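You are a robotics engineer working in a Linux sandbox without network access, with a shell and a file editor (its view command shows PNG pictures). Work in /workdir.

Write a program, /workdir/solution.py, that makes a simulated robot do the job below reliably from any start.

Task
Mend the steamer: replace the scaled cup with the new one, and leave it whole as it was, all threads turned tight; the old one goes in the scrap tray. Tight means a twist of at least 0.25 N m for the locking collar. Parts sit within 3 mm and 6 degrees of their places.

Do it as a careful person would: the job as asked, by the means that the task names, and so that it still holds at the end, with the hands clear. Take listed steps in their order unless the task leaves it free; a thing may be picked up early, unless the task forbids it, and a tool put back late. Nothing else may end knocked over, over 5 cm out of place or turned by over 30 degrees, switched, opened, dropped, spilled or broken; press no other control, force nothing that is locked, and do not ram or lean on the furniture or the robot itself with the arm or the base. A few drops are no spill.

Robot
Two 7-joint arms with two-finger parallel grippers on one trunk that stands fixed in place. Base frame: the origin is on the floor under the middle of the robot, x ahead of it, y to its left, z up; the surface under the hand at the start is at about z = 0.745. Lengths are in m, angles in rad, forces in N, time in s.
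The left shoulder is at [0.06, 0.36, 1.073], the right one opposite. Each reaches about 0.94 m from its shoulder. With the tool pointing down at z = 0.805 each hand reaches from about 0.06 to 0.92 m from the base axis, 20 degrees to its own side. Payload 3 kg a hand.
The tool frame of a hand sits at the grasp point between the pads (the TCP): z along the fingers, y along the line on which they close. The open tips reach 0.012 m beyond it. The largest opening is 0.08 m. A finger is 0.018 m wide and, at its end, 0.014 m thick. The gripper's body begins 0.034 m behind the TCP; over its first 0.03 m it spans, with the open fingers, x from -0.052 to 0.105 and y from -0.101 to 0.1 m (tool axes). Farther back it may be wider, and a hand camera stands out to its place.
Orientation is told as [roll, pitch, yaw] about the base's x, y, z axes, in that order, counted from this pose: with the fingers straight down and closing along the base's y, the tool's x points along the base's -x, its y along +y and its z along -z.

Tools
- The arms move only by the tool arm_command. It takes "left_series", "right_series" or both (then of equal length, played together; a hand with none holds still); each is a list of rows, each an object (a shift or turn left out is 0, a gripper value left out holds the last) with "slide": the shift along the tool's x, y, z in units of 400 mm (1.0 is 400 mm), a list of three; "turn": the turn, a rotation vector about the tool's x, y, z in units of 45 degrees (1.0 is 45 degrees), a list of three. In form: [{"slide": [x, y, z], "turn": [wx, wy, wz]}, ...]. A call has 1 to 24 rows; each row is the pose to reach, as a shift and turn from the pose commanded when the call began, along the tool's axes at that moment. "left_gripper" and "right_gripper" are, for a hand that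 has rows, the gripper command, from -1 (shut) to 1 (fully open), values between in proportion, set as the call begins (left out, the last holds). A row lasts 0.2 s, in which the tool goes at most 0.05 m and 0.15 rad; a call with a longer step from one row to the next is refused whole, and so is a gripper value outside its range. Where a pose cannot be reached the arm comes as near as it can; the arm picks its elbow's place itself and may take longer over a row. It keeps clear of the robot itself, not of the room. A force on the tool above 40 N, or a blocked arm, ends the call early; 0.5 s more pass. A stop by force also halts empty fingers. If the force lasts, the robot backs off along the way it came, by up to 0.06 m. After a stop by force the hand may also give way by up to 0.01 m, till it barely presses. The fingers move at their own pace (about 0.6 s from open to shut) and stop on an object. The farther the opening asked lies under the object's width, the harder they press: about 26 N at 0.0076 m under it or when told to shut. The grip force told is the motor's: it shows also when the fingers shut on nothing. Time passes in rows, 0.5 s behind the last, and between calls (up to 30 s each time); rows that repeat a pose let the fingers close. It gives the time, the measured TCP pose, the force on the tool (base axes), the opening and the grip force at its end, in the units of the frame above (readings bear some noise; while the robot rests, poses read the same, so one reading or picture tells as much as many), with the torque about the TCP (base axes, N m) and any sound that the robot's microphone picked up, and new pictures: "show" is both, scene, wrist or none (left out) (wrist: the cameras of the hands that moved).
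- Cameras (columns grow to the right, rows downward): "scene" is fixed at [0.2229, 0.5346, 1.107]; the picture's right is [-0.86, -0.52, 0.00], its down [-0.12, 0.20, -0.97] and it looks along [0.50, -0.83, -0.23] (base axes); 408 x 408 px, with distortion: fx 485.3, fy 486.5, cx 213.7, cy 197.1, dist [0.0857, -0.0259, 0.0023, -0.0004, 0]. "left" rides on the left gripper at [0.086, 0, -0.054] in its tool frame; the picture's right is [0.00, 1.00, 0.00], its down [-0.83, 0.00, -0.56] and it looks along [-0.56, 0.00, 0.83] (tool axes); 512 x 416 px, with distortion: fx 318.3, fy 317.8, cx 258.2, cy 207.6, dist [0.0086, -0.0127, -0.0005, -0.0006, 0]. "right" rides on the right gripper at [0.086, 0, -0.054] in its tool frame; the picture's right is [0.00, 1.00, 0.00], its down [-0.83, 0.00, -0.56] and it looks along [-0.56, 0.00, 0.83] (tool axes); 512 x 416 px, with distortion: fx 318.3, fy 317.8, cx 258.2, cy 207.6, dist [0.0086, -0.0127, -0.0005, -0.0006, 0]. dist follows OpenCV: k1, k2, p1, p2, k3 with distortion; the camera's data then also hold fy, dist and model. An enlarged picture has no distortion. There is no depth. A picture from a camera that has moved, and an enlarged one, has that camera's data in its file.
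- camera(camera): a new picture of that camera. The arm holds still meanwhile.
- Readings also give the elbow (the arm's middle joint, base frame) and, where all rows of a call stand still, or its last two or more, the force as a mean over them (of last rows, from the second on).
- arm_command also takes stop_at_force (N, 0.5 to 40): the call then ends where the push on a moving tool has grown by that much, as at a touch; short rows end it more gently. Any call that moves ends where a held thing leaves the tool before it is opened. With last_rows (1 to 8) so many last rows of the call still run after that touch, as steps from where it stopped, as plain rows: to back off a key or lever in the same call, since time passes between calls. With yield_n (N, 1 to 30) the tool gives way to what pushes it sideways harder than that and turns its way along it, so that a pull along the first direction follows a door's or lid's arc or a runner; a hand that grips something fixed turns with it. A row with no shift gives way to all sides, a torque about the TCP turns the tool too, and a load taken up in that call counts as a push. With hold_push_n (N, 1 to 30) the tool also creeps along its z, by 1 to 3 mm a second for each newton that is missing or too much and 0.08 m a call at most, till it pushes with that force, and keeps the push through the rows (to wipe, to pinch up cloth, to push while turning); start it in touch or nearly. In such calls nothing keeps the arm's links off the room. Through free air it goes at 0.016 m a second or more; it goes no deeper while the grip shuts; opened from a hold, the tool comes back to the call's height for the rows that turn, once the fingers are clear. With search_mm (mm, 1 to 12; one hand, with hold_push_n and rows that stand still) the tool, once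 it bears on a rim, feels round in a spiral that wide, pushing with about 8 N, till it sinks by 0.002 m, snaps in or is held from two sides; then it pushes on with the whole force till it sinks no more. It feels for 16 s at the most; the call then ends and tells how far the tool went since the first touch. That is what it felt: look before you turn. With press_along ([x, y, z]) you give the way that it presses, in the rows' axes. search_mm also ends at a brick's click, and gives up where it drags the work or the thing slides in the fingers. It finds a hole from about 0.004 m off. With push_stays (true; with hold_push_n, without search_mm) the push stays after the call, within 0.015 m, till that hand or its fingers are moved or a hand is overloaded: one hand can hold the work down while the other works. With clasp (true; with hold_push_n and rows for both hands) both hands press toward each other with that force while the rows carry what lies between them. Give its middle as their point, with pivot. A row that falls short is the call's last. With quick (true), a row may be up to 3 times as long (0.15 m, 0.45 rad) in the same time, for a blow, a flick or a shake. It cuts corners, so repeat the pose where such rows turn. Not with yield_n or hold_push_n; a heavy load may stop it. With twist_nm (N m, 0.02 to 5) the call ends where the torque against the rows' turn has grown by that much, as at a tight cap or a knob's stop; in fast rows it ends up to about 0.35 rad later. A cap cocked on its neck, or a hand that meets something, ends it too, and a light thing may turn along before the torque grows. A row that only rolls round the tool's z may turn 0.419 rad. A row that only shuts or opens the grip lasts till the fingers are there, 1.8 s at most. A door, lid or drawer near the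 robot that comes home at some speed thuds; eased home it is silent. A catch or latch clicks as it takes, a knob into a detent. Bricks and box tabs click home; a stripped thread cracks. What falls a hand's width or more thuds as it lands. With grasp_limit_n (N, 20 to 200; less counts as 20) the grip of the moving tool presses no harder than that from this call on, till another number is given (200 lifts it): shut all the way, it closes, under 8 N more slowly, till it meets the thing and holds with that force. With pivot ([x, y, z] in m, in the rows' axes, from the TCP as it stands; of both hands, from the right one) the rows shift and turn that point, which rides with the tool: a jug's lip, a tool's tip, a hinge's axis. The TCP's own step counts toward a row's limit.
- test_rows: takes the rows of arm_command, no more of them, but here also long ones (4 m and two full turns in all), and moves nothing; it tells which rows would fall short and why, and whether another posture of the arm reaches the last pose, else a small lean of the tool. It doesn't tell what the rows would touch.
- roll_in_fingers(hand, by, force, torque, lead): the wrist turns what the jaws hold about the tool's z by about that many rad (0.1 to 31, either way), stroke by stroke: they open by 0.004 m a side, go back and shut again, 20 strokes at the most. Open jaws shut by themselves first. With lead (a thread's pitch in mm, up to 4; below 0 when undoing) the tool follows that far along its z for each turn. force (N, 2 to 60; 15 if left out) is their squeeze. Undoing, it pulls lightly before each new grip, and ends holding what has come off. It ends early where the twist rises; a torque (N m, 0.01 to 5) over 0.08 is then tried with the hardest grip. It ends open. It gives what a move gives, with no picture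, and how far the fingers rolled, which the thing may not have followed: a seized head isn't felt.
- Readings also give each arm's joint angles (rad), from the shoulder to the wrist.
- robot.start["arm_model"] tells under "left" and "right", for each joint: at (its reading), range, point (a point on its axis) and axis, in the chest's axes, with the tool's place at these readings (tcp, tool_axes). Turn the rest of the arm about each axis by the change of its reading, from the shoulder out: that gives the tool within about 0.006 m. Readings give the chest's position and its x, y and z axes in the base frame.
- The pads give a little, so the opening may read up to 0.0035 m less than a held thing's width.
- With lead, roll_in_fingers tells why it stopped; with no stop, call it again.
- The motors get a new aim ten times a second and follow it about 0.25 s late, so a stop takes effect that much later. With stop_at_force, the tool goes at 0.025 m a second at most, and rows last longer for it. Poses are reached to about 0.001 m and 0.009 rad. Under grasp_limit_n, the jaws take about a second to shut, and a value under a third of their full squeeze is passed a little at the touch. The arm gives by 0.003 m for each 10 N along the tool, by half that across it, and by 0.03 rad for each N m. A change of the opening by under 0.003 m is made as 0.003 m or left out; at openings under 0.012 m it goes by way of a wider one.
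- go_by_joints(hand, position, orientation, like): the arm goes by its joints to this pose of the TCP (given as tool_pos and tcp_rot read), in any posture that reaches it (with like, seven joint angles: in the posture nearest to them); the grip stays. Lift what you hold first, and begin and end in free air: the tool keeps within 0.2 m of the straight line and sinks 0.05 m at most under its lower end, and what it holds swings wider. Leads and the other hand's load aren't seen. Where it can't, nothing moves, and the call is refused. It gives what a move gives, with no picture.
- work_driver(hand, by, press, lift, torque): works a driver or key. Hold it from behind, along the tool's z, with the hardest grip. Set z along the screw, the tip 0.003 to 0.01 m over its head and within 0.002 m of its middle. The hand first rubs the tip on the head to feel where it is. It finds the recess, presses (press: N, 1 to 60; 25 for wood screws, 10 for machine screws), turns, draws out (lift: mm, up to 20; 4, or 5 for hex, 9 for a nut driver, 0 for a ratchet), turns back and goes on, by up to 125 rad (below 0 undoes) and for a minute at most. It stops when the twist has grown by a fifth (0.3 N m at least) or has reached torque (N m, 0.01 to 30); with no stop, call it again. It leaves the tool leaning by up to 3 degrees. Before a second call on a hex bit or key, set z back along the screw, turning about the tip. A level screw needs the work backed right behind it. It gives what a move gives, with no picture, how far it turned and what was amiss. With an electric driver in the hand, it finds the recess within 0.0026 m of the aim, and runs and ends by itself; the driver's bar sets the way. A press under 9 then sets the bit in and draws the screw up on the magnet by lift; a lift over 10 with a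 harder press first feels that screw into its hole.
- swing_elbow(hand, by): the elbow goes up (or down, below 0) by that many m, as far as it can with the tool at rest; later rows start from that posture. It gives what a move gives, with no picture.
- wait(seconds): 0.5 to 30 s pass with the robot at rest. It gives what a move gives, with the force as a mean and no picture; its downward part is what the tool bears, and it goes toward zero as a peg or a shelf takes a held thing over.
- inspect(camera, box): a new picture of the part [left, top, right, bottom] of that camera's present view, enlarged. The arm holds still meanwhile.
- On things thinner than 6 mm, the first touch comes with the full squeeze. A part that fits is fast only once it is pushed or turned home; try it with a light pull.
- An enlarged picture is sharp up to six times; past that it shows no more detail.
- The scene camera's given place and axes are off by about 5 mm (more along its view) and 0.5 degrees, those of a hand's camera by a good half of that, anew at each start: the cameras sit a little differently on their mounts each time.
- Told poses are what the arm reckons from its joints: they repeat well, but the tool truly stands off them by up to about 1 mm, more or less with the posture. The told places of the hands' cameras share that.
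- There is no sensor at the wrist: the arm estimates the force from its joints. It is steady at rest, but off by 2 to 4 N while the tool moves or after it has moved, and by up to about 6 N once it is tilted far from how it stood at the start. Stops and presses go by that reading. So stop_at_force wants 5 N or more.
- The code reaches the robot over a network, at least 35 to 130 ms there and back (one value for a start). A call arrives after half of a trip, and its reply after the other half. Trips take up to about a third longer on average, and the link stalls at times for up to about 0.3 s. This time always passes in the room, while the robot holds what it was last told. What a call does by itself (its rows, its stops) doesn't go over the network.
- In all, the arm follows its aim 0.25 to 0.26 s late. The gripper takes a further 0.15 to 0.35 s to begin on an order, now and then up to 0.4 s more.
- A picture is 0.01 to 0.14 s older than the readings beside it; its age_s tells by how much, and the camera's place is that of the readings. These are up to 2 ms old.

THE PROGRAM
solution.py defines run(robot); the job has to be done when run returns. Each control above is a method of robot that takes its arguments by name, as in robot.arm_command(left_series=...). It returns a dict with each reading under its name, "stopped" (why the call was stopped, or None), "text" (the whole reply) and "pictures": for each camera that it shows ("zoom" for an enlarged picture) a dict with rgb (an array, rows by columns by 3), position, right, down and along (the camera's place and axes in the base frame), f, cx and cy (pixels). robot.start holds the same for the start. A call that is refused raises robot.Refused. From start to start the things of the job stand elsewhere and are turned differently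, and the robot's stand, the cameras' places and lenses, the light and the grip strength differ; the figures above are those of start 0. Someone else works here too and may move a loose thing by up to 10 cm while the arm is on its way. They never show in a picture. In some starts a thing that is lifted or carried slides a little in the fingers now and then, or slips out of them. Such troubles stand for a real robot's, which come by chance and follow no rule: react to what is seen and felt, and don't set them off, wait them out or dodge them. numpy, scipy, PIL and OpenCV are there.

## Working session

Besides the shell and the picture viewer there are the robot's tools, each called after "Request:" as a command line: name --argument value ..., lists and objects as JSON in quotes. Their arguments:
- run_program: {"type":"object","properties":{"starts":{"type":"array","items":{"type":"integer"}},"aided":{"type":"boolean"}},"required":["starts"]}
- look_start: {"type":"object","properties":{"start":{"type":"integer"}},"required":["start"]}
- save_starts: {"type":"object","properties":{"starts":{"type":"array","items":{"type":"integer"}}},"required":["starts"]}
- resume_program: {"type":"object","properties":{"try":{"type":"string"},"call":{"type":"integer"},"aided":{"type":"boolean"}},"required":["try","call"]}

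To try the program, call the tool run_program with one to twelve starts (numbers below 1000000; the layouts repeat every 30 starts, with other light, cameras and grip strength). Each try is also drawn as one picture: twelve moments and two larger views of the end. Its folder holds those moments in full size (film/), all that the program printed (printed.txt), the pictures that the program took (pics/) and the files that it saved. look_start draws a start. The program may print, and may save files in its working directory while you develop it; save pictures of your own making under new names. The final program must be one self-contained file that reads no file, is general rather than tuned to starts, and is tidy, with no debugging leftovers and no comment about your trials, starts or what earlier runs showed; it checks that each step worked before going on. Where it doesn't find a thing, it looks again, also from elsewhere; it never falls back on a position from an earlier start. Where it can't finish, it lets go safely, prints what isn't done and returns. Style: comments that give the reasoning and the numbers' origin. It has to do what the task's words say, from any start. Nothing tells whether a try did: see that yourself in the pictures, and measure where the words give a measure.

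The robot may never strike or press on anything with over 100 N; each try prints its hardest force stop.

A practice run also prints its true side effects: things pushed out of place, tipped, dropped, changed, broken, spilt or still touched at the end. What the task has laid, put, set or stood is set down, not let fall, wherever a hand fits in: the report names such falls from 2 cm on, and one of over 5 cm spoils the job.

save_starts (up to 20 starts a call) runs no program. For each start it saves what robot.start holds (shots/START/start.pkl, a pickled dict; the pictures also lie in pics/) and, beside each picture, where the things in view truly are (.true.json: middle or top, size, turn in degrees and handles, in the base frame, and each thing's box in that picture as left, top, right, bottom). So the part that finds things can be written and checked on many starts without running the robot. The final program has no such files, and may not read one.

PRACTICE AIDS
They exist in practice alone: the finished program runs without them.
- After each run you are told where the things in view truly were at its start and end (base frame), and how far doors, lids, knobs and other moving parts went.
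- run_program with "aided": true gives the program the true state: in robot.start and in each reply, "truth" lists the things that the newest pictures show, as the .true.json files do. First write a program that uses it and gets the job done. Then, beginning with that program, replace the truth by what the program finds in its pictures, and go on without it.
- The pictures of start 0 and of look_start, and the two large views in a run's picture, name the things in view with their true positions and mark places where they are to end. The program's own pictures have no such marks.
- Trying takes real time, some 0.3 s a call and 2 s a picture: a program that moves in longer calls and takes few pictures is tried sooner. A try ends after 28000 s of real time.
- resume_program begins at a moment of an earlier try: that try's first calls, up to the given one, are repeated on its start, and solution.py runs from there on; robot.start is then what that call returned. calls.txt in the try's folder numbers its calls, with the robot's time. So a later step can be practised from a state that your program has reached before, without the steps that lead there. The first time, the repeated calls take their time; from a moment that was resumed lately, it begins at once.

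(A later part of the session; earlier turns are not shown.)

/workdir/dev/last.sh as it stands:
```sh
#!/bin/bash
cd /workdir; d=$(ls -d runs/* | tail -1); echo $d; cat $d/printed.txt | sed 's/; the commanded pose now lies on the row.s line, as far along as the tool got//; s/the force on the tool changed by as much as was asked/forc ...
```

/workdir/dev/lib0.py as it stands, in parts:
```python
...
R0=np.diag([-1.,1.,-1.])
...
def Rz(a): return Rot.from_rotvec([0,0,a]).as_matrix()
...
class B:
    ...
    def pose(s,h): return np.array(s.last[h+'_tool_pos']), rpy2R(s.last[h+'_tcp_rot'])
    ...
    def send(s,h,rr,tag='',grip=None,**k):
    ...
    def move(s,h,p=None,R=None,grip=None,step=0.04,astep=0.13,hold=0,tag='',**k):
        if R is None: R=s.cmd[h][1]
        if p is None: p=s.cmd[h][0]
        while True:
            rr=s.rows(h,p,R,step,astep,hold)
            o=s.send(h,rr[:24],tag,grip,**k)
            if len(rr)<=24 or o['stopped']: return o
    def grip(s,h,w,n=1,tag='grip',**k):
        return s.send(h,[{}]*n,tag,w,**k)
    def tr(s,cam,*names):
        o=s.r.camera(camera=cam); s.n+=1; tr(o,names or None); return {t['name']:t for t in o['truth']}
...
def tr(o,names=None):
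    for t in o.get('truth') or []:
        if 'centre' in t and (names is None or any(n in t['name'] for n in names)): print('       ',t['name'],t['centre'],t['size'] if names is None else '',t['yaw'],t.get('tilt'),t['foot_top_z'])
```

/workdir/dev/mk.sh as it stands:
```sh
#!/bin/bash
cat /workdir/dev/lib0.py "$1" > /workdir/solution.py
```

```bash
cd /workdir; cat > dev/e12.py <<'E'
def roll(a,n,dz=0): return [{'turn':[0,0,-a*(i+1)/n/(np.pi/4)],'slide':[0,0,-dz*(i+1)/n/0.4]} for i in range(n)]
def run(robot):
    b=B(robot)
    S=np.array([0.659,0.0097,0.754])
    b.cmd['right']=(S+[0,0,0.215],Rz(2.3)@R0)
    b.move('right',S+[0,0,0.18],hold=1,step=0.01); b.verbose=True
    b.move('right',S+[0,0,0.13],step=0.004,stop_at_force=6); b.tr('left','collar','base','lid')
    for k in range(5):
        for i in range(2):
            o=b.send('right',roll(-1.8,6),'turn',hold_push_n=6,twist_nm=0.15)
            b.tr('left','collar')
            if o['stopped']: break
        if o['stopped']: break
        b.verbose=False
        b.cmd['right']=(np.array([*S[:2],b.pose('right')[0][2]]),b.cmd['right'][1])
        b.grip('right',0.07)
        b.send('right',roll(3.6,9),'back')
        b.grip('right',0)
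        b.verbose=True
    b.tr('left','base')
    b.send('right',[{}]*5,'press',hold_push_n=20)
    for i in range(7):
        b.send('right',roll(-0.06,2)+roll(-0.06,1)*2,'tight',hold_push_n=20)
        b.tr('left','collar','base')
        if abs(b.last['right_torque'][2])>0.7: break
E
dev/mk.sh dev/e12.py
```

```text
(no output)
```

Request:
resume_program --try "016_start12" --call 261 --aided true

```text
start 12: the program ran to its end; ended at 285 s after 28 calls; force stops 0; side effects: st collar is still touched; picture: runs/018_start12/film.png
truly, at the start (base frame, m): new cup middle [0.635, 0.272, 0.781], turned -37.0 degrees; vent lid middle [0.66, 0.01, 0.872], turned -90.0 degrees; locking collar middle [0.66, 0.01, 0.866], turned -90.0 degrees; face hood middle [0.66, 0.01, 0.935], turned -90.0 degrees; scrap top [0.575, -0.265, 0.758], turned -90.0 degrees; scrap tray middle [0.575, -0.265, 0.765], turned -90.0 degrees; steamer base middle [0.66, 0.01, 0.796], turned -90.0 degrees; leaflet middle [0.915, -0.09, 0.878], turned -89.0 degrees; grey work board middle [0.64, -0.01, 0.749], turned -90.0 degrees
truly, at the end (base frame, m): locking collar middle [0.66, 0.01, 0.869], turned -79.0 degrees; face hood middle [0.458, 0.261, 0.789], turned -90.0 degrees; scaled cup middle [0.576, -0.264, 0.785], turned -87.0 degrees; scrap top [0.575, -0.265, 0.758], turned -90.0 degrees; steamer base middle [0.66, 0.01, 0.796], turned -87.0 degrees; grey work board middle [0.64, -0.01, 0.749], turned -90.0 degrees; leaflet middle [0.915, -0.09, 0.878], turned -89.0 degrees; scrap tray middle [0.575, -0.265, 0.765], turned -90.0 degrees
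0.659, 0.01, 0.87]  -1.0 0 [0.833, 0.906]
#11 turn t 273.4 r [0.6593 0.0095 0.8896] [0.002 0.000 1.367] e [0.3 -0.2 -2.0] [1 2 867] F [-0.9 0.6 2.1] T [0.17 -0.25 0.23] w 0.0542 35.1 stopped in row 4 (right hand): the torque grew by the amount asked; the commanded pose is now the measured one
        locking collar [0.659, 0.01, 0.87]  -56.0 0 [0.833, 0.906]
        steamer base [0.659, 0.01, 0.796]  -87.0 0 [0.754, 0.839]
#14 press t 275.1 r [0.6595 0.0096 0.8896] [0.002 -0.002 1.367] e [0.5 -0.1 -2.0] [2 2 0] F [-7.9 -5.1 21.2] T [0.06 0.04 0.23] w 0.0542 35.0 
#15 tight t 276.4 r [0.6595 0.0097 0.8895] [0.002 -0.004 1.307] e [0.5 0.0 -2.1] [4 1 0] F [-7.5 -3.5 19.2] T [0.02 0.01 0.25] w 0.0542 34.8 
        locking collar [0.659, 0.01, 0.869]  -59.0 0 [0.833, 0.906]
        steamer base [0.659, 0.01, 0.796]  -87.0 0 [0.754, 0.839]
#17 tight t 277.8 r [0.6596 0.0098 0.8895] [0.002 -0.003 1.248] e [0.6 0.1 -2.1] [3 1 1] F [-7.5 -3.2 19.9] T [0.07 0.04 0.26] w 0.0542 35.4 
        locking collar [0.66, 0.01, 0.869]  -62.0 0 [0.833, 0.906]
        steamer base [0.66, 0.01, 0.796]  -87.0 0 [0.754, 0.839]
#19 tight t 279.2 r [0.6596 0.0098 0.8895] [0.000 -0.002 1.187] e [0.6 0.1 -2.1] [2 -1 -0] F [-6.2 -2.7 19.4] T [0.24 -0.12 0.23] w 0.0542 35.1 
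        locking collar [0.66, 0.01, 0.869]  -66.0 0 [0.833, 0.906]
        steamer base [0.66, 0.01, 0.796]  -87.0 0 [0.754, 0.839]
#21 tight t 280.6 r [0.6594 0.0100 0.8892] [0.000 -0.003 1.126] e [0.4 0.3 -2.4] [3 -1 -1] F [-5.9 -3.2 20.9] T [0.30 0.10 0.20] w 0.0542 34.9 
        locking collar [0.66, 0.01, 0.869]  -69.0 0 [0.833, 0.906]
        steamer base [0.66, 0.01, 0.796]  -87.0 0 [0.754, 0.839]
#23 tight t 282.1 r [0.6595 0.0100 0.8892] [0.000 -0.003 1.066] e [0.5 0.3 -2.4] [3 -1 -1] F [-6.5 -2.9 20.0] T [0.29 0.02 0.20] w 0.0542 35.6 
        locking collar [0.66, 0.01, 0.869]  -73.0 0 [0.833, 0.906]
        steamer base [0.66, 0.01, 0.796]  -87.0 0 [0.754, 0.839]
#25 tight t 283.5 r [0.6595 0.0101 0.8892] [0.000 -0.003 1.005] e [0.5 0.4 -2.4] [3 -2 -2] F [-5.5 -3.6 19.5] T [0.25 0.06 0.20] w 0.0542 34.8 
        locking collar [0.66, 0.01, 0.869]  -76.0 0 [0.833, 0.906]
        steamer base [0.66, 0.01, 0.796]  -87.0 0 [0.754, 0.839]
#27 tight t 284.9 r [0.6595 0.0102 0.8891] [0.000 -0.003 0.948] e [0.5 0.5 -2.5] [2 -2 1] F [-5.9 -1.6 20.7] T [0.08 0.05 0.23] w 0.0542 34.9 
        locking collar [0.66, 0.01, 0.869]  -79.0 0 [0.833, 0.906]
        steamer base [0.66, 0.01, 0.796]  -87.0 0 [0.754, 0.839]
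```

```bash
cd /workdir; dev/last.sh | head -34| cut -c1-200
```

```text
runs/018_start12
#1  t 259.2 r [0.6593 0.0097 0.9337] [-0.004 0.000 2.302] e [0.3 0.0 -0.3] [3 -3 2] F [-2.1 0.6 2.4] T [0.04 -0.20 0.20] w 0.0542 36.0 
#2  t 262.4 r [0.6586 0.0102 0.8935] [-0.002 0.000 2.302] e [-0.4 0.5 9.5] [1 -1 2] F [0.3 1.1 2.0] T [0.04 0.02 0.23] w 0.0542 35.9 stopped in row 13 (right hand): force
        vent lid [0.659, 0.01, 0.872]  -87.0 0 [0.859, 0.886]
        locking collar [0.659, 0.01, 0.872]  -155.0 0 [0.835, 0.908]
        steamer base [0.659, 0.01, 0.796]  -87.0 0 [0.754, 0.839]
#4 turn t 264.3 r [0.6593 0.0100 0.8925] [-0.002 -0.005 0.499] e [0.3 0.3 -1.0] [1 -5 -1] F [-0.1 2.1 4.9] T [-0.05 0.05 0.23] w 0.0542 35.6 
        locking collar [0.659, 0.01, 0.871]  102.0 0 [0.834, 0.907]
#6 turn t 266.2 r [0.6593 0.0092 0.8916] [-0.004 -0.002 -1.304] e [0.3 -0.5 -1.9] [-3 3 -4] F [-2.8 2.1 5.4] T [-0.11 0.03 0.27] w 0.0542 35.6 
        locking collar [0.659, 0.01, 0.87]  -1.0 0 [0.833, 0.906]
#11 turn t 273.4 r [0.6593 0.0095 0.8896] [0.002 0.000 1.367] e [0.3 -0.2 -2.0] [1 2 867] F [-0.9 0.6 2.1] T [0.17 -0.25 0.23] w 0.0542 35.1 stopped in row 4 (right hand): the torque grew by the amoun
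        locking collar [0.659, 0.01, 0.87]  -56.0 0 [0.833, 0.906]
        steamer base [0.659, 0.01, 0.796]  -87.0 0 [0.754, 0.839]
#14 press t 275.1 r [0.6595 0.0096 0.8896] [0.002 -0.002 1.367] e [0.5 -0.1 -2.0] [2 2 0] F [-7.9 -5.1 21.2] T [0.06 0.04 0.23] w 0.0542 35.0 
#15 tight t 276.4 r [0.6595 0.0097 0.8895] [0.002 -0.004 1.307] e [0.5 0.0 -2.1] [4 1 0] F [-7.5 -3.5 19.2] T [0.02 0.01 0.25] w 0.0542 34.8 
        locking collar [0.659, 0.01, 0.869]  -59.0 0 [0.833, 0.906]
        steamer base [0.659, 0.01, 0.796]  -87.0 0 [0.754, 0.839]
#17 tight t 277.8 r [0.6596 0.0098 0.8895] [0.002 -0.003 1.248] e [0.6 0.1 -2.1] [3 1 1] F [-7.5 -3.2 19.9] T [0.07 0.04 0.26] w 0.0542 35.4 
        locking collar [0.66, 0.01, 0.869]  -62.0 0 [0.833, 0.906]
        steamer base [0.66, 0.01, 0.796]  -87.0 0 [0.754, 0.839]
#19 tight t 279.2 r [0.6596 0.0098 0.8895] [0.000 -0.002 1.187] e [0.6 0.1 -2.1] [2 -1 -0] F [-6.2 -2.7 19.4] T [0.24 -0.12 0.23] w 0.0542 35.1 
        locking collar [0.66, 0.01, 0.869]  -66.0 0 [0.833, 0.906]
        steamer base [0.66, 0.01, 0.796]  -87.0 0 [0.754, 0.839]
#21 tight t 280.6 r [0.6594 0.0100 0.8892] [0.000 -0.003 1.126] e [0.4 0.3 -2.4] [3 -1 -1] F [-5.9 -3.2 20.9] T [0.30 0.10 0.20] w 0.0542 34.9 
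        locking collar [0.66, 0.01, 0.869]  -69.0 0 [0.833, 0.906]
        steamer base [0.66, 0.01, 0.796]  -87.0 0 [0.754, 0.839]
#23 tight t 282.1 r [0.6595 0.0100 0.8892] [0.000 -0.003 1.066] e [0.5 0.3 -2.4] [3 -1 -1] F [-6.5 -2.9 20.0] T [0.29 0.02 0.20] w 0.0542 35.6 
        locking collar [0.66, 0.01, 0.869]  -73.0 0 [0.833, 0.906]
        steamer base [0.66, 0.01, 0.796]  -87.0 0 [0.754, 0.839]
#25 tight t 283.5 r [0.6595 0.0101 0.8892] [0.000 -0.003 1.005] e [0.5 0.4 -2.4] [3 -2 -2] F [-5.5 -3.6 19.5] T [0.25 0.06 0.20] w 0.0542 34.8 
        locking collar [0.66, 0.01, 0.869]  -76.0 0 [0.833, 0.906]
        steamer base [0.66, 0.01, 0.796]  -87.0 0 [0.754, 0.839]
#27 tight t 284.9 r [0.6595 0.0102 0.8891] [0.000 -0.003 0.948] e [0.5 0.5 -2.5] [2 -2 1] F [-5.9 -1.6 20.7] T [0.08 0.05 0.23] w 0.0542 34.9 
        locking collar [0.66, 0.01, 0.869]  -79.0 0 [0.833, 0.906]
```

```bash
cd /workdir; ls; ls dev runs; cat dev/lib0.py; cat dev/mk.sh dev/last.sh
```

```text
dev
pics
runs
shots
solution.py
start0
dev:
e1.py
e10.py
e11.py
e12.py
e2.py
e3.py
e4.py
e5.py
e6.py
e7.py
e8.py
e9.py
last.sh
left0.png
left1.png
lib0.py
m.png
m2.png
mk.sh
mont.py
prof.py
right0.png
right1.png
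scene0.png
scene1.png
summ.py

runs:
002_start1
004_start12
005_start12
006_start12
007_start12
008_start12
009_start12
010_start12
011_start12
012_start12
013_start12
014_start12
015_start12
016_start12
017_start12
018_start12
import numpy as np, cv2, pickle, json
from scipy.spatial.transform import Rotation as Rot
R0=np.diag([-1.,1.,-1.])
def rpy2R(r): return Rot.from_euler('xyz',r).as_matrix()@R0
def R2rpy(R): return Rot.from_matrix(R@R0.T).as_euler('xyz')
def Rz(a): return Rot.from_rotvec([0,0,a]).as_matrix()
def Ry(a): return Rot.from_rotvec([0,a,0]).as_matrix()
def Rx(a): return Rot.from_rotvec([a,0,0]).as_matrix()
def fmt(v,n=4): return '['+' '.join(f'%.{n}f'%x for x in v)+']'
class B:
    def __init__(s,robot):
        s.r=robot; s.last=robot.start; s.n=0; s.cmd={h:s.pose(h) for h in('left','right')}; s.verbose=True
    def pose(s,h): return np.array(s.last[h+'_tool_pos']), rpy2R(s.last[h+'_tcp_rot'])
    def sync(s,h): s.cmd[h]=s.pose(h)
    def call(s,name,**k):
        o=getattr(s.r,name)(**k); s.n+=1
        if 'left_tool_pos' in o: s.last=o
        return o
    def st(s,h,tag=''):
        o=s.last
        L=[l for l in o['text'].split('\n') if not l.startswith(('left_','right_','chest','t:','truth','pictures')) and 'joints allow' not in l and 'stops so far' not in l]
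        e=s.pose(h)[0]-s.cmd[h][0]; ew=Rot.from_matrix(s.pose(h)[1]@s.cmd[h][1].T).as_rotvec()
        print(f'#{s.n}',tag,'t',o['t'],h[0],fmt(o[h+'_tool_pos']),fmt(o[h+'_tcp_rot'],3),'e',fmt(e*1e3,1),fmt(ew*1e3,0),'F',fmt(o[h+'_force'],1),'T',fmt(o[h+'_torque'],2),'w',o[h+'_grip_width'],o[h+'_gripper_force'],' | '.join(L)[:400])
    def rows(s,h,p,R,step=0.04,astep=0.13,hold=0):
        p0,Ra=s.cmd[h]
        d=Ra.T@(np.array(p)-p0); w=Rot.from_matrix(Ra.T@R).as_rotvec()
        n=max(1,int(np.ceil(max(np.linalg.norm(d)/step,np.linalg.norm(w)/astep))))
        rr=[{'slide':(d*(i+1)/n/0.4).tolist(),'turn':(w*(i+1)/n/(np.pi/4)).tolist()} for i in range(n)]
        return rr+[rr[-1]]*hold
    def send(s,h,rr,tag='',grip=None,**k):
        a={h+'_series':rr}
        if grip is not None: a[h+'_gripper']=float(np.clip(grip/0.04-1,-1,1))
        o=s.call('arm_command',**a,**k)
        p0,Ra=s.cmd[h]; r=rr[-1]
        s.cmd[h]=(p0+Ra@np.array(r.get('slide',[0,0,0]))*0.4, Ra@Rot.from_rotvec(np.array(r.get('turn',[0,0,0]))*np.pi/4).as_matrix())
        if s.verbose: s.st(h,tag)
        if o['stopped']:
            # on the row's line, as far along as the tool got
            d=s.cmd[h][0]-p0; w=Rot.from_matrix(Ra.T@s.cmd[h][1]).as_rotvec(); pm,Rm=s.pose(h)
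            if np.linalg.norm(w)>0.05: f=Rot.from_matrix(Ra.T@Rm).as_rotvec()@w/(w@w)
            elif np.linalg.norm(d)>1e-6: f=(pm-p0)@d/(d@d)
            else: f=0
            s.cmd[h]=(p0+f*d,Ra@Rot.from_rotvec(f*w).as_matrix())
        return o
    def move(s,h,p=None,R=None,grip=None,step=0.04,astep=0.13,hold=0,tag='',**k):
        if R is None: R=s.cmd[h][1]
        if p is None: p=s.cmd[h][0]
        while True:
            rr=s.rows(h,p,R,step,astep,hold)
            o=s.send(h,rr[:24],tag,grip,**k)
            if len(rr)<=24 or o['stopped']: return o
    def grip(s,h,w,n=1,tag='grip',**k):
        return s.send(h,[{}]*n,tag,w,**k)
    def tr(s,cam,*names):
        o=s.r.camera(camera=cam); s.n+=1; tr(o,names or None); return {t['name']:t for t in o['truth']}
    def shot(s,cam,tag,box=None,names=()):
        o=s.r.camera(camera=cam) if box is None else s.r.inspect(camera=cam,box=list(box)); s.n+=1
        p=o['pictures'][cam if box is None else 'zoom']
        cv2.imwrite(f'x_{tag}.png',p['rgb'][:,:,::-1])
        pickle.dump({'pic':p,'truth':o.get('truth'),'last':{k:v for k,v in s.last.items() if k!='pictures'}},open(f'x_{tag}.pkl','wb'))
        if names: tr(o,None if names=='all' else names)
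        s.T={t['name']:t for t in o.get('truth') or []}
        return p
def look_pose(target,dist,pitch,yaw=0):
    """tool pose whose camera looks at target; pitch: view depression below horizontal"""
    R=Rz(yaw)@Ry(pitch-np.arctan2(0.8265,0.5631))@R0
    al=R@np.array([-0.5631,0,0.8265]); c=np.array(target)-dist*al
    return c-R@np.array([0.086,0,-0.054]),R
def proj(p,X):
    d=np.atleast_2d(X)-p['position']; z=d@p['along']
    return np.c_[p['cx']+p['f']*(d@p['right'])/z, p['cy']+p.get('fy',p['f'])*(d@p['down'])/z]
def tr(o,names=None):
    for t in o.get('truth') or []:
        if 'centre' in t and (names is None or any(n in t['name'] for n in names)): print('       ',t['name'],t['centre'],t['size'] if names is None else '',t['yaw'],t.get('tilt'),t['foot_top_z'])
#!/bin/bash
cat /workdir/dev/lib0.py "$1" > /workdir/solution.py
#!/bin/bash
cd /workdir; d=$(ls -d runs/* | tail -1); echo $d; cat $d/printed.txt | sed 's/; the commanded pose now lies on the row.s line, as far along as the tool got//; s/the force on the tool changed by as much as was asked/force/' | cut -c1-420; tail -1 $d/calls.txt; date
```

```bash
cd /workdir; cat dev/e12.py; echo ------; cat dev/e11.py; echo -----; dev/last.sh; tail -5 runs/018_start12/calls.txt
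```

```text
def roll(a,n,dz=0): return [{'turn':[0,0,-a*(i+1)/n/(np.pi/4)],'slide':[0,0,-dz*(i+1)/n/0.4]} for i in range(n)]
def run(robot):
    b=B(robot)
    S=np.array([0.659,0.0097,0.754])
    b.cmd['right']=(S+[0,0,0.215],Rz(2.3)@R0)
    b.move('right',S+[0,0,0.18],hold=1,step=0.01); b.verbose=True
    b.move('right',S+[0,0,0.13],step=0.004,stop_at_force=6); b.tr('left','collar','base','lid')
    for k in range(5):
        for i in range(2):
            o=b.send('right',roll(-1.8,6),'turn',hold_push_n=6,twist_nm=0.15)
            b.tr('left','collar')
            if o['stopped']: break
        if o['stopped']: break
        b.verbose=False
        b.cmd['right']=(np.array([*S[:2],b.pose('right')[0][2]]),b.cmd['right'][1])
        b.grip('right',0.07)
        b.send('right',roll(3.6,9),'back')
        b.grip('right',0)
        b.verbose=True
    b.tr('left','base')
    b.send('right',[{}]*5,'press',hold_push_n=20)
    for i in range(7):
        b.send('right',roll(-0.06,2)+roll(-0.06,1)*2,'tight',hold_push_n=20)
        b.tr('left','collar','base')
        if abs(b.last['right_torque'][2])>0.7: break
------
def roll(a,n,dz=0): return [{'turn':[0,0,-a*(i+1)/n/(np.pi/4)],'slide':[0,0,-dz*(i+1)/n/0.4]} for i in range(n)]
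def tol(b,h,S,z0,z1,name,cam,offs):
    for dx,dy in offs:
        b.verbose=False
        b.move(h,S+[dx,dy,z0],hold=1)
        b.verbose=True
        b.move(h,S+[dx,dy,z1],step=0.003,stop_at_force=6,tag=f'{name} {dx} {dy}')
        b.tr(cam,name,'base')
        b.verbose=False
        b.move(h,S+[dx,dy,z0],step=0.01)
def run(robot):
    b=B(robot)
    S=np.array([0.659,0.0097,0.754])
    b.cmd['left']=(np.array([0.659,0.0095,0.904]),R0)
    tol(b,'left',S,0.145,0.128,'new','right',[(0.001,0),(0.002,0),(0,0.002),(0,-0.003)])
    b.move('left',S+[0,0,0.145],hold=1); b.verbose=True
    b.move('left',S+[0,0,0.09],step=0.004,stop_at_force=6)
    b.grip('left',0.07); b.tr('right','new','base')
    b.verbose=False
    b.move('left',S+[0,0,0.15]); b.shot('left','g0')
    p,R=look_pose(S+[0,0,0.1],0.25,0.3,-1.3)
    b.move('left',S+[0,0.05,0.2]);b.move('left',p,R)
    b.sync('right')
    P=np.array([0.5806,-0.119,0.784])
    b.move('right',P+[0,0,0.12],R0,grip=0.07)
    b.verbose=True
    b.move('right',P,step=0.02,hold=1)
    b.grip('right',0)
    b.move('right',P+[0,0,0.12]); b.move('right',S+[0,0,0.135],hold=1); b.shot('right','g1',names=['basket','new'])
    tol(b,'right',S,0.135,0.12,'basket','left',[(0.001,0),(0.002,0),(0,0.002),(0,-0.003)])
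    b.move('right',S+[0,0,0.135],hold=1); b.verbose=True
    b.move('right',S+[0,0,0.10],step=0.004,stop_at_force=6)
    b.grip('right',0.07); b.tr('left','basket','lid','new','base')
    b.verbose=False
    b.move('right',S+[0,0,0.17]); b.shot('right','g2')
    P=np.array([0.5,-0.12,0.812])
    b.move('right',P+[0,0,0.12],R0,grip=0.08)
    b.move('right',P,step=0.02,hold=1)
    b.grip('right',0)
    b.move('right',P+[0,0,0.16]); b.move('right',S+[0,0,0.215],Rz(2.3)@R0,hold=1); b.shot('right','g3',names=['collar','base'])
-----
runs/018_start12
#1  t 259.2 r [0.6593 0.0097 0.9337] [-0.004 0.000 2.302] e [0.3 0.0 -0.3] [3 -3 2] F [-2.1 0.6 2.4] T [0.04 -0.20 0.20] w 0.0542 36.0 
#2  t 262.4 r [0.6586 0.0102 0.8935] [-0.002 0.000 2.302] e [-0.4 0.5 9.5] [1 -1 2] F [0.3 1.1 2.0] T [0.04 0.02 0.23] w 0.0542 35.9 stopped in row 13 (right hand): force
        vent lid [0.659, 0.01, 0.872]  -87.0 0 [0.859, 0.886]
        locking collar [0.659, 0.01, 0.872]  -155.0 0 [0.835, 0.908]
        steamer base [0.659, 0.01, 0.796]  -87.0 0 [0.754, 0.839]
#4 turn t 264.3 r [0.6593 0.0100 0.8925] [-0.002 -0.005 0.499] e [0.3 0.3 -1.0] [1 -5 -1] F [-0.1 2.1 4.9] T [-0.05 0.05 0.23] w 0.0542 35.6 
        locking collar [0.659, 0.01, 0.871]  102.0 0 [0.834, 0.907]
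#6 turn t 266.2 r [0.6593 0.0092 0.8916] [-0.004 -0.002 -1.304] e [0.3 -0.5 -1.9] [-3 3 -4] F [-2.8 2.1 5.4] T [-0.11 0.03 0.27] w 0.0542 35.6 
        locking collar [0.659, 0.01, 0.87]  -1.0 0 [0.833, 0.906]
#11 turn t 273.4 r [0.6593 0.0095 0.8896] [0.002 0.000 1.367] e [0.3 -0.2 -2.0] [1 2 867] F [-0.9 0.6 2.1] T [0.17 -0.25 0.23] w 0.0542 35.1 stopped in row 4 (right hand): the torque grew by the amount asked; the commanded pose is now the measured one
        locking collar [0.659, 0.01, 0.87]  -56.0 0 [0.833, 0.906]
        steamer base [0.659, 0.01, 0.796]  -87.0 0 [0.754, 0.839]
#14 press t 275.1 r [0.6595 0.0096 0.8896] [0.002 -0.002 1.367] e [0.5 -0.1 -2.0] [2 2 0] F [-7.9 -5.1 21.2] T [0.06 0.04 0.23] w 0.0542 35.0 
#15 tight t 276.4 r [0.6595 0.0097 0.8895] [0.002 -0.004 1.307] e [0.5 0.0 -2.1] [4 1 0] F [-7.5 -3.5 19.2] T [0.02 0.01 0.25] w 0.0542 34.8 
        locking collar [0.659, 0.01, 0.869]  -59.0 0 [0.833, 0.906]
        steamer base [0.659, 0.01, 0.796]  -87.0 0 [0.754, 0.839]
#17 tight t 277.8 r [0.6596 0.0098 0.8895] [0.002 -0.003 1.248] e [0.6 0.1 -2.1] [3 1 1] F [-7.5 -3.2 19.9] T [0.07 0.04 0.26] w 0.0542 35.4 
        locking collar [0.66, 0.01, 0.869]  -62.0 0 [0.833, 0.906]
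        steamer base [0.66, 0.01, 0.796]  -87.0 0 [0.754, 0.839]
#19 tight t 279.2 r [0.6596 0.0098 0.8895] [0.000 -0.002 1.187] e [0.6 0.1 -2.1] [2 -1 -0] F [-6.2 -2.7 19.4] T [0.24 -0.12 0.23] w 0.0542 35.1 
        locking collar [0.66, 0.01, 0.869]  -66.0 0 [0.833, 0.906]
        steamer base [0.66, 0.01, 0.796]  -87.0 0 [0.754, 0.839]
#21 tight t 280.6 r [0.6594 0.0100 0.8892] [0.000 -0.003 1.126] e [0.4 0.3 -2.4] [3 -1 -1] F [-5.9 -3.2 20.9] T [0.30 0.10 0.20] w 0.0542 34.9 
        locking collar [0.66, 0.01, 0.869]  -69.0 0 [0.833, 0.906]
        steamer base [0.66, 0.01, 0.796]  -87.0 0 [0.754, 0.839]
#23 tight t 282.1 r [0.6595 0.0100 0.8892] [0.000 -0.003 1.066] e [0.5 0.3 -2.4] [3 -1 -1] F [-6.5 -2.9 20.0] T [0.29 0.02 0.20] w 0.0542 35.6 
        locking collar [0.66, 0.01, 0.869]  -73.0 0 [0.833, 0.906]
        steamer base [0.66, 0.01, 0.796]  -87.0 0 [0.754, 0.839]
#25 tight t 283.5 r [0.6595 0.0101 0.8892] [0.000 -0.003 1.005] e [0.5 0.4 -2.4] [3 -2 -2] F [-5.5 -3.6 19.5] T [0.25 0.06 0.20] w 0.0542 34.8 
        locking collar [0.66, 0.01, 0.869]  -76.0 0 [0.833, 0.906]
        steamer base [0.66, 0.01, 0.796]  -87.0 0 [0.754, 0.839]
#27 tight t 284.9 r [0.6595 0.0102 0.8891] [0.000 -0.003 0.948] e [0.5 0.5 -2.5] [2 -2 1] F [-5.9 -1.6 20.7] T [0.08 0.05 0.23] w 0.0542 34.9 
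        locking collar [0.66, 0.01, 0.869]  -79.0 0 [0.833, 0.906]
        steamer base [0.66, 0.01, 0.796]  -87.0 0 [0.754, 0.839]
289 285.0 s camera
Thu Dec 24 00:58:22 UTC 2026
285 282.1 s camera
286 283.5 s arm_command
287 283.6 s camera
288 284.9 s arm_command
289 285.0 s camera
```

View /workdir/start0/pics/000_left.png

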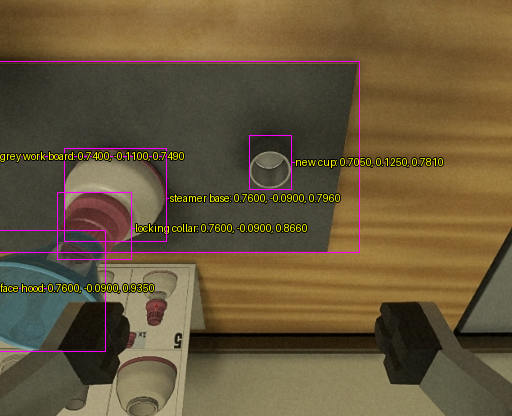

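```bash
cd /workdir; cat > dev/e13.py <<'EOF'
def roll(a,n,dz=0): return [{'turn':[0,0,-a*(i+1)/n/(np.pi/4)],'slide':[0,0,-dz*(i+1)/n/0.4]} for i in range(n)]
def run(robot):
    b=B(robot)
    S=np.array([0.659,0.0097,0.754])
    b.cmd['right']=(np.array([0.659,0.0097,0.8891]),Rz(0.948)@R0)
    tot=0
    def regrip():
        b.verbose=False
        b.cmd['right']=(np.array([*S[:2],b.pose('right')[0][2]]),b.cmd['right'][1])
        b.grip('right',0.07)
        y=b.last['right_tcp_rot'][2]
        b.send('right',roll(2.3-y,10),'back')
        b.grip('right',0)
        b.verbose=True
    done=False
    for k in range(4):
        while b.last['right_tcp_rot'][2]>-0.9:
            o=b.send('right',roll(-0.4,3)+roll(-0.4,1)*2,'turn',hold_push_n=15,twist_nm=0.3)
            b.tr('left','collar','base')
            if o['stopped']: done=True;break
        if done: break
        regrip()
    for i in range(10):
        b.send('right',roll(-0.04,2)+roll(-0.04,1)*2,'tight',hold_push_n=20)
        T=b.tr('left','collar','base')
        if abs(b.last['right_torque'][2]-0.22)>0.7: break
    print(T)
EOF
dev/mk.sh dev/e13.py
```

```text
(no output)
```

Request:
resume_program --try "018_start12" --call 289 --aided true

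```text
start 12: the program ran to its end; ended at 340 s after 62 calls; force stops 0; side effects: st collar is still touched; picture: runs/019_start12/film.png
truly, at the start (base frame, m): new cup middle [0.635, 0.272, 0.781], turned -37.0 degrees; vent lid middle [0.66, 0.01, 0.872], turned -90.0 degrees; locking collar middle [0.66, 0.01, 0.866], turned -90.0 degrees; face hood middle [0.66, 0.01, 0.935], turned -90.0 degrees; scrap top [0.575, -0.265, 0.758], turned -90.0 degrees; scrap tray middle [0.575, -0.265, 0.765], turned -90.0 degrees; steamer base middle [0.66, 0.01, 0.796], turned -90.0 degrees; leaflet middle [0.915, -0.09, 0.878], turned -89.0 degrees; grey work board middle [0.64, -0.01, 0.749], turned -90.0 degrees
truly, at the end (base frame, m): locking collar middle [0.66, 0.01, 0.866], turned -157.0 degrees; face hood middle [0.458, 0.261, 0.789], turned -90.0 degrees; scaled cup middle [0.576, -0.264, 0.785], turned -87.0 degrees; scrap top [0.576, -0.265, 0.758], turned -90.0 degrees; steamer base middle [0.66, 0.01, 0.796], turned -88.0 degrees; grey work board middle [0.641, -0.009, 0.749], turned -90.0 degrees; leaflet middle [0.915, -0.09, 0.878], turned -89.0 degrees; scrap tray middle [0.576, -0.265, 0.765], turned -90.0 degrees
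839]
#57 tight t 337.1 r [0.6617 0.0104 0.8679] [0.002 -0.011 0.075] e [2.7 0.7 -9.7] [3 -11 20] F [-3.9 -3.6 20.0] T [-0.24 -0.07 0.57] w 0.06 34.4 
        locking collar [0.66, 0.01, 0.866]  -157.0 0 [0.829, 0.902]
        steamer base [0.66, 0.01, 0.796]  -87.0 0 [0.754, 0.839]
#59 tight t 338.6 r [0.6623 0.0106 0.8680] [0.003 -0.010 0.039] e [3.3 0.9 -9.6] [3 -10 24] F [-2.7 -1.6 18.7] T [-0.34 -0.08 0.62] w 0.0595 33.8 
        locking collar [0.66, 0.01, 0.866]  -157.0 0 [0.829, 0.902]
        steamer base [0.66, 0.01, 0.796]  -87.0 0 [0.754, 0.839]
#61 tight t 340.0 r [0.6625 0.0106 0.8680] [0.003 -0.010 0.019] e [3.5 0.9 -9.6] [3 -10 44] F [0.9 -0.8 20.6] T [-0.40 0.07 1.21] w 0.0595 33.5 
        locking collar [0.66, 0.01, 0.866]  -157.0 0 [0.829, 0.902]
        steamer base [0.66, 0.01, 0.796]  -88.0 0 [0.754, 0.839]
{'new cup': {'name': 'new cup', 'centre': [0.66, 0.01, 0.826], 'size': [0.052, 0.052, 0.054], 'yaw': -38.0, 'tilt': 0, 'foot_top_z': [0.799, 0.853]}, 'herb basket': {'name': 'herb basket', 'centre': [0.66, 0.011, 0.851], 'size': [0.05, 0.05, 0.028], 'yaw': -89.0, 'tilt': 0, 'foot_top_z': [0.837, 0.865]}, 'vent lid': {'name': 'vent lid', 'centre': [0.66, 0.011, 0.872], 'size': [0.05, 0.05, 0.027], 'yaw': -88.0, 'tilt': 0, 'foot_top_z': [0.859, 0.886]}, 'locking collar': {'name': 'locking collar', 'centre': [0.66, 0.01, 0.866], 'size': [0.074, 0.074, 0.073], 'yaw': -157.0, 'tilt': 0, 'foot_top_z': [0.829, 0.902]}, 'face hood': {'name': 'face hood', 'centre': [0.458, 0.261, 0.789], 'size': [0.124, 0.124, 0.089], 'yaw': -90.0, 'tilt': 0, 'foot_top_z': [0.745, 0.834]}, 'scaled cup': {'name': 'scaled cup', 'centre': [0.576, -0.264, 0.785], 'size': [0.052, 0.052, 0.054], 'yaw': -87.0, 'tilt': 0, 'foot_top_z': [0.758, 0.812]}, 'scrap': {'name': 'scrap',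 'top': [0.576, -0.265, 0.758], 'size': [0.124, 0.104], 'yaw': -90.0}, 'steamer base': {'name': 'steamer base', 'centre': [0.66, 0.01, 0.796], 'size': [0.128, 0.128, 0.085], 'yaw': -88.0, 'tilt': 0, 'foot_top_z': [0.754, 0.839]}, 'grey work board': {'name': 'grey work board', 'centre': [0.641, -0.009, 0.749], 'size': [0.68, 0.3, 0.009], 'yaw': -90.0, 'tilt': 0, 'foot_top_z': [0.745, 0.754]}, 'leaflet': {'name': 'leaflet', 'centre': [0.915, -0.09, 0.878], 'size': [0.42, 0.193, 0.265], 'yaw': -89.0, 'tilt': 0, 'foot_top_z': [0.745, 1.01]}, 'scrap tray': {'name': 'scrap tray', 'centre': [0.576, -0.265, 0.765], 'size': [0.13, 0.11, 0.022], 'yaw': -90.0, 'tilt': 0, 'foot_top_z': [0.754, 0.776]}}
```

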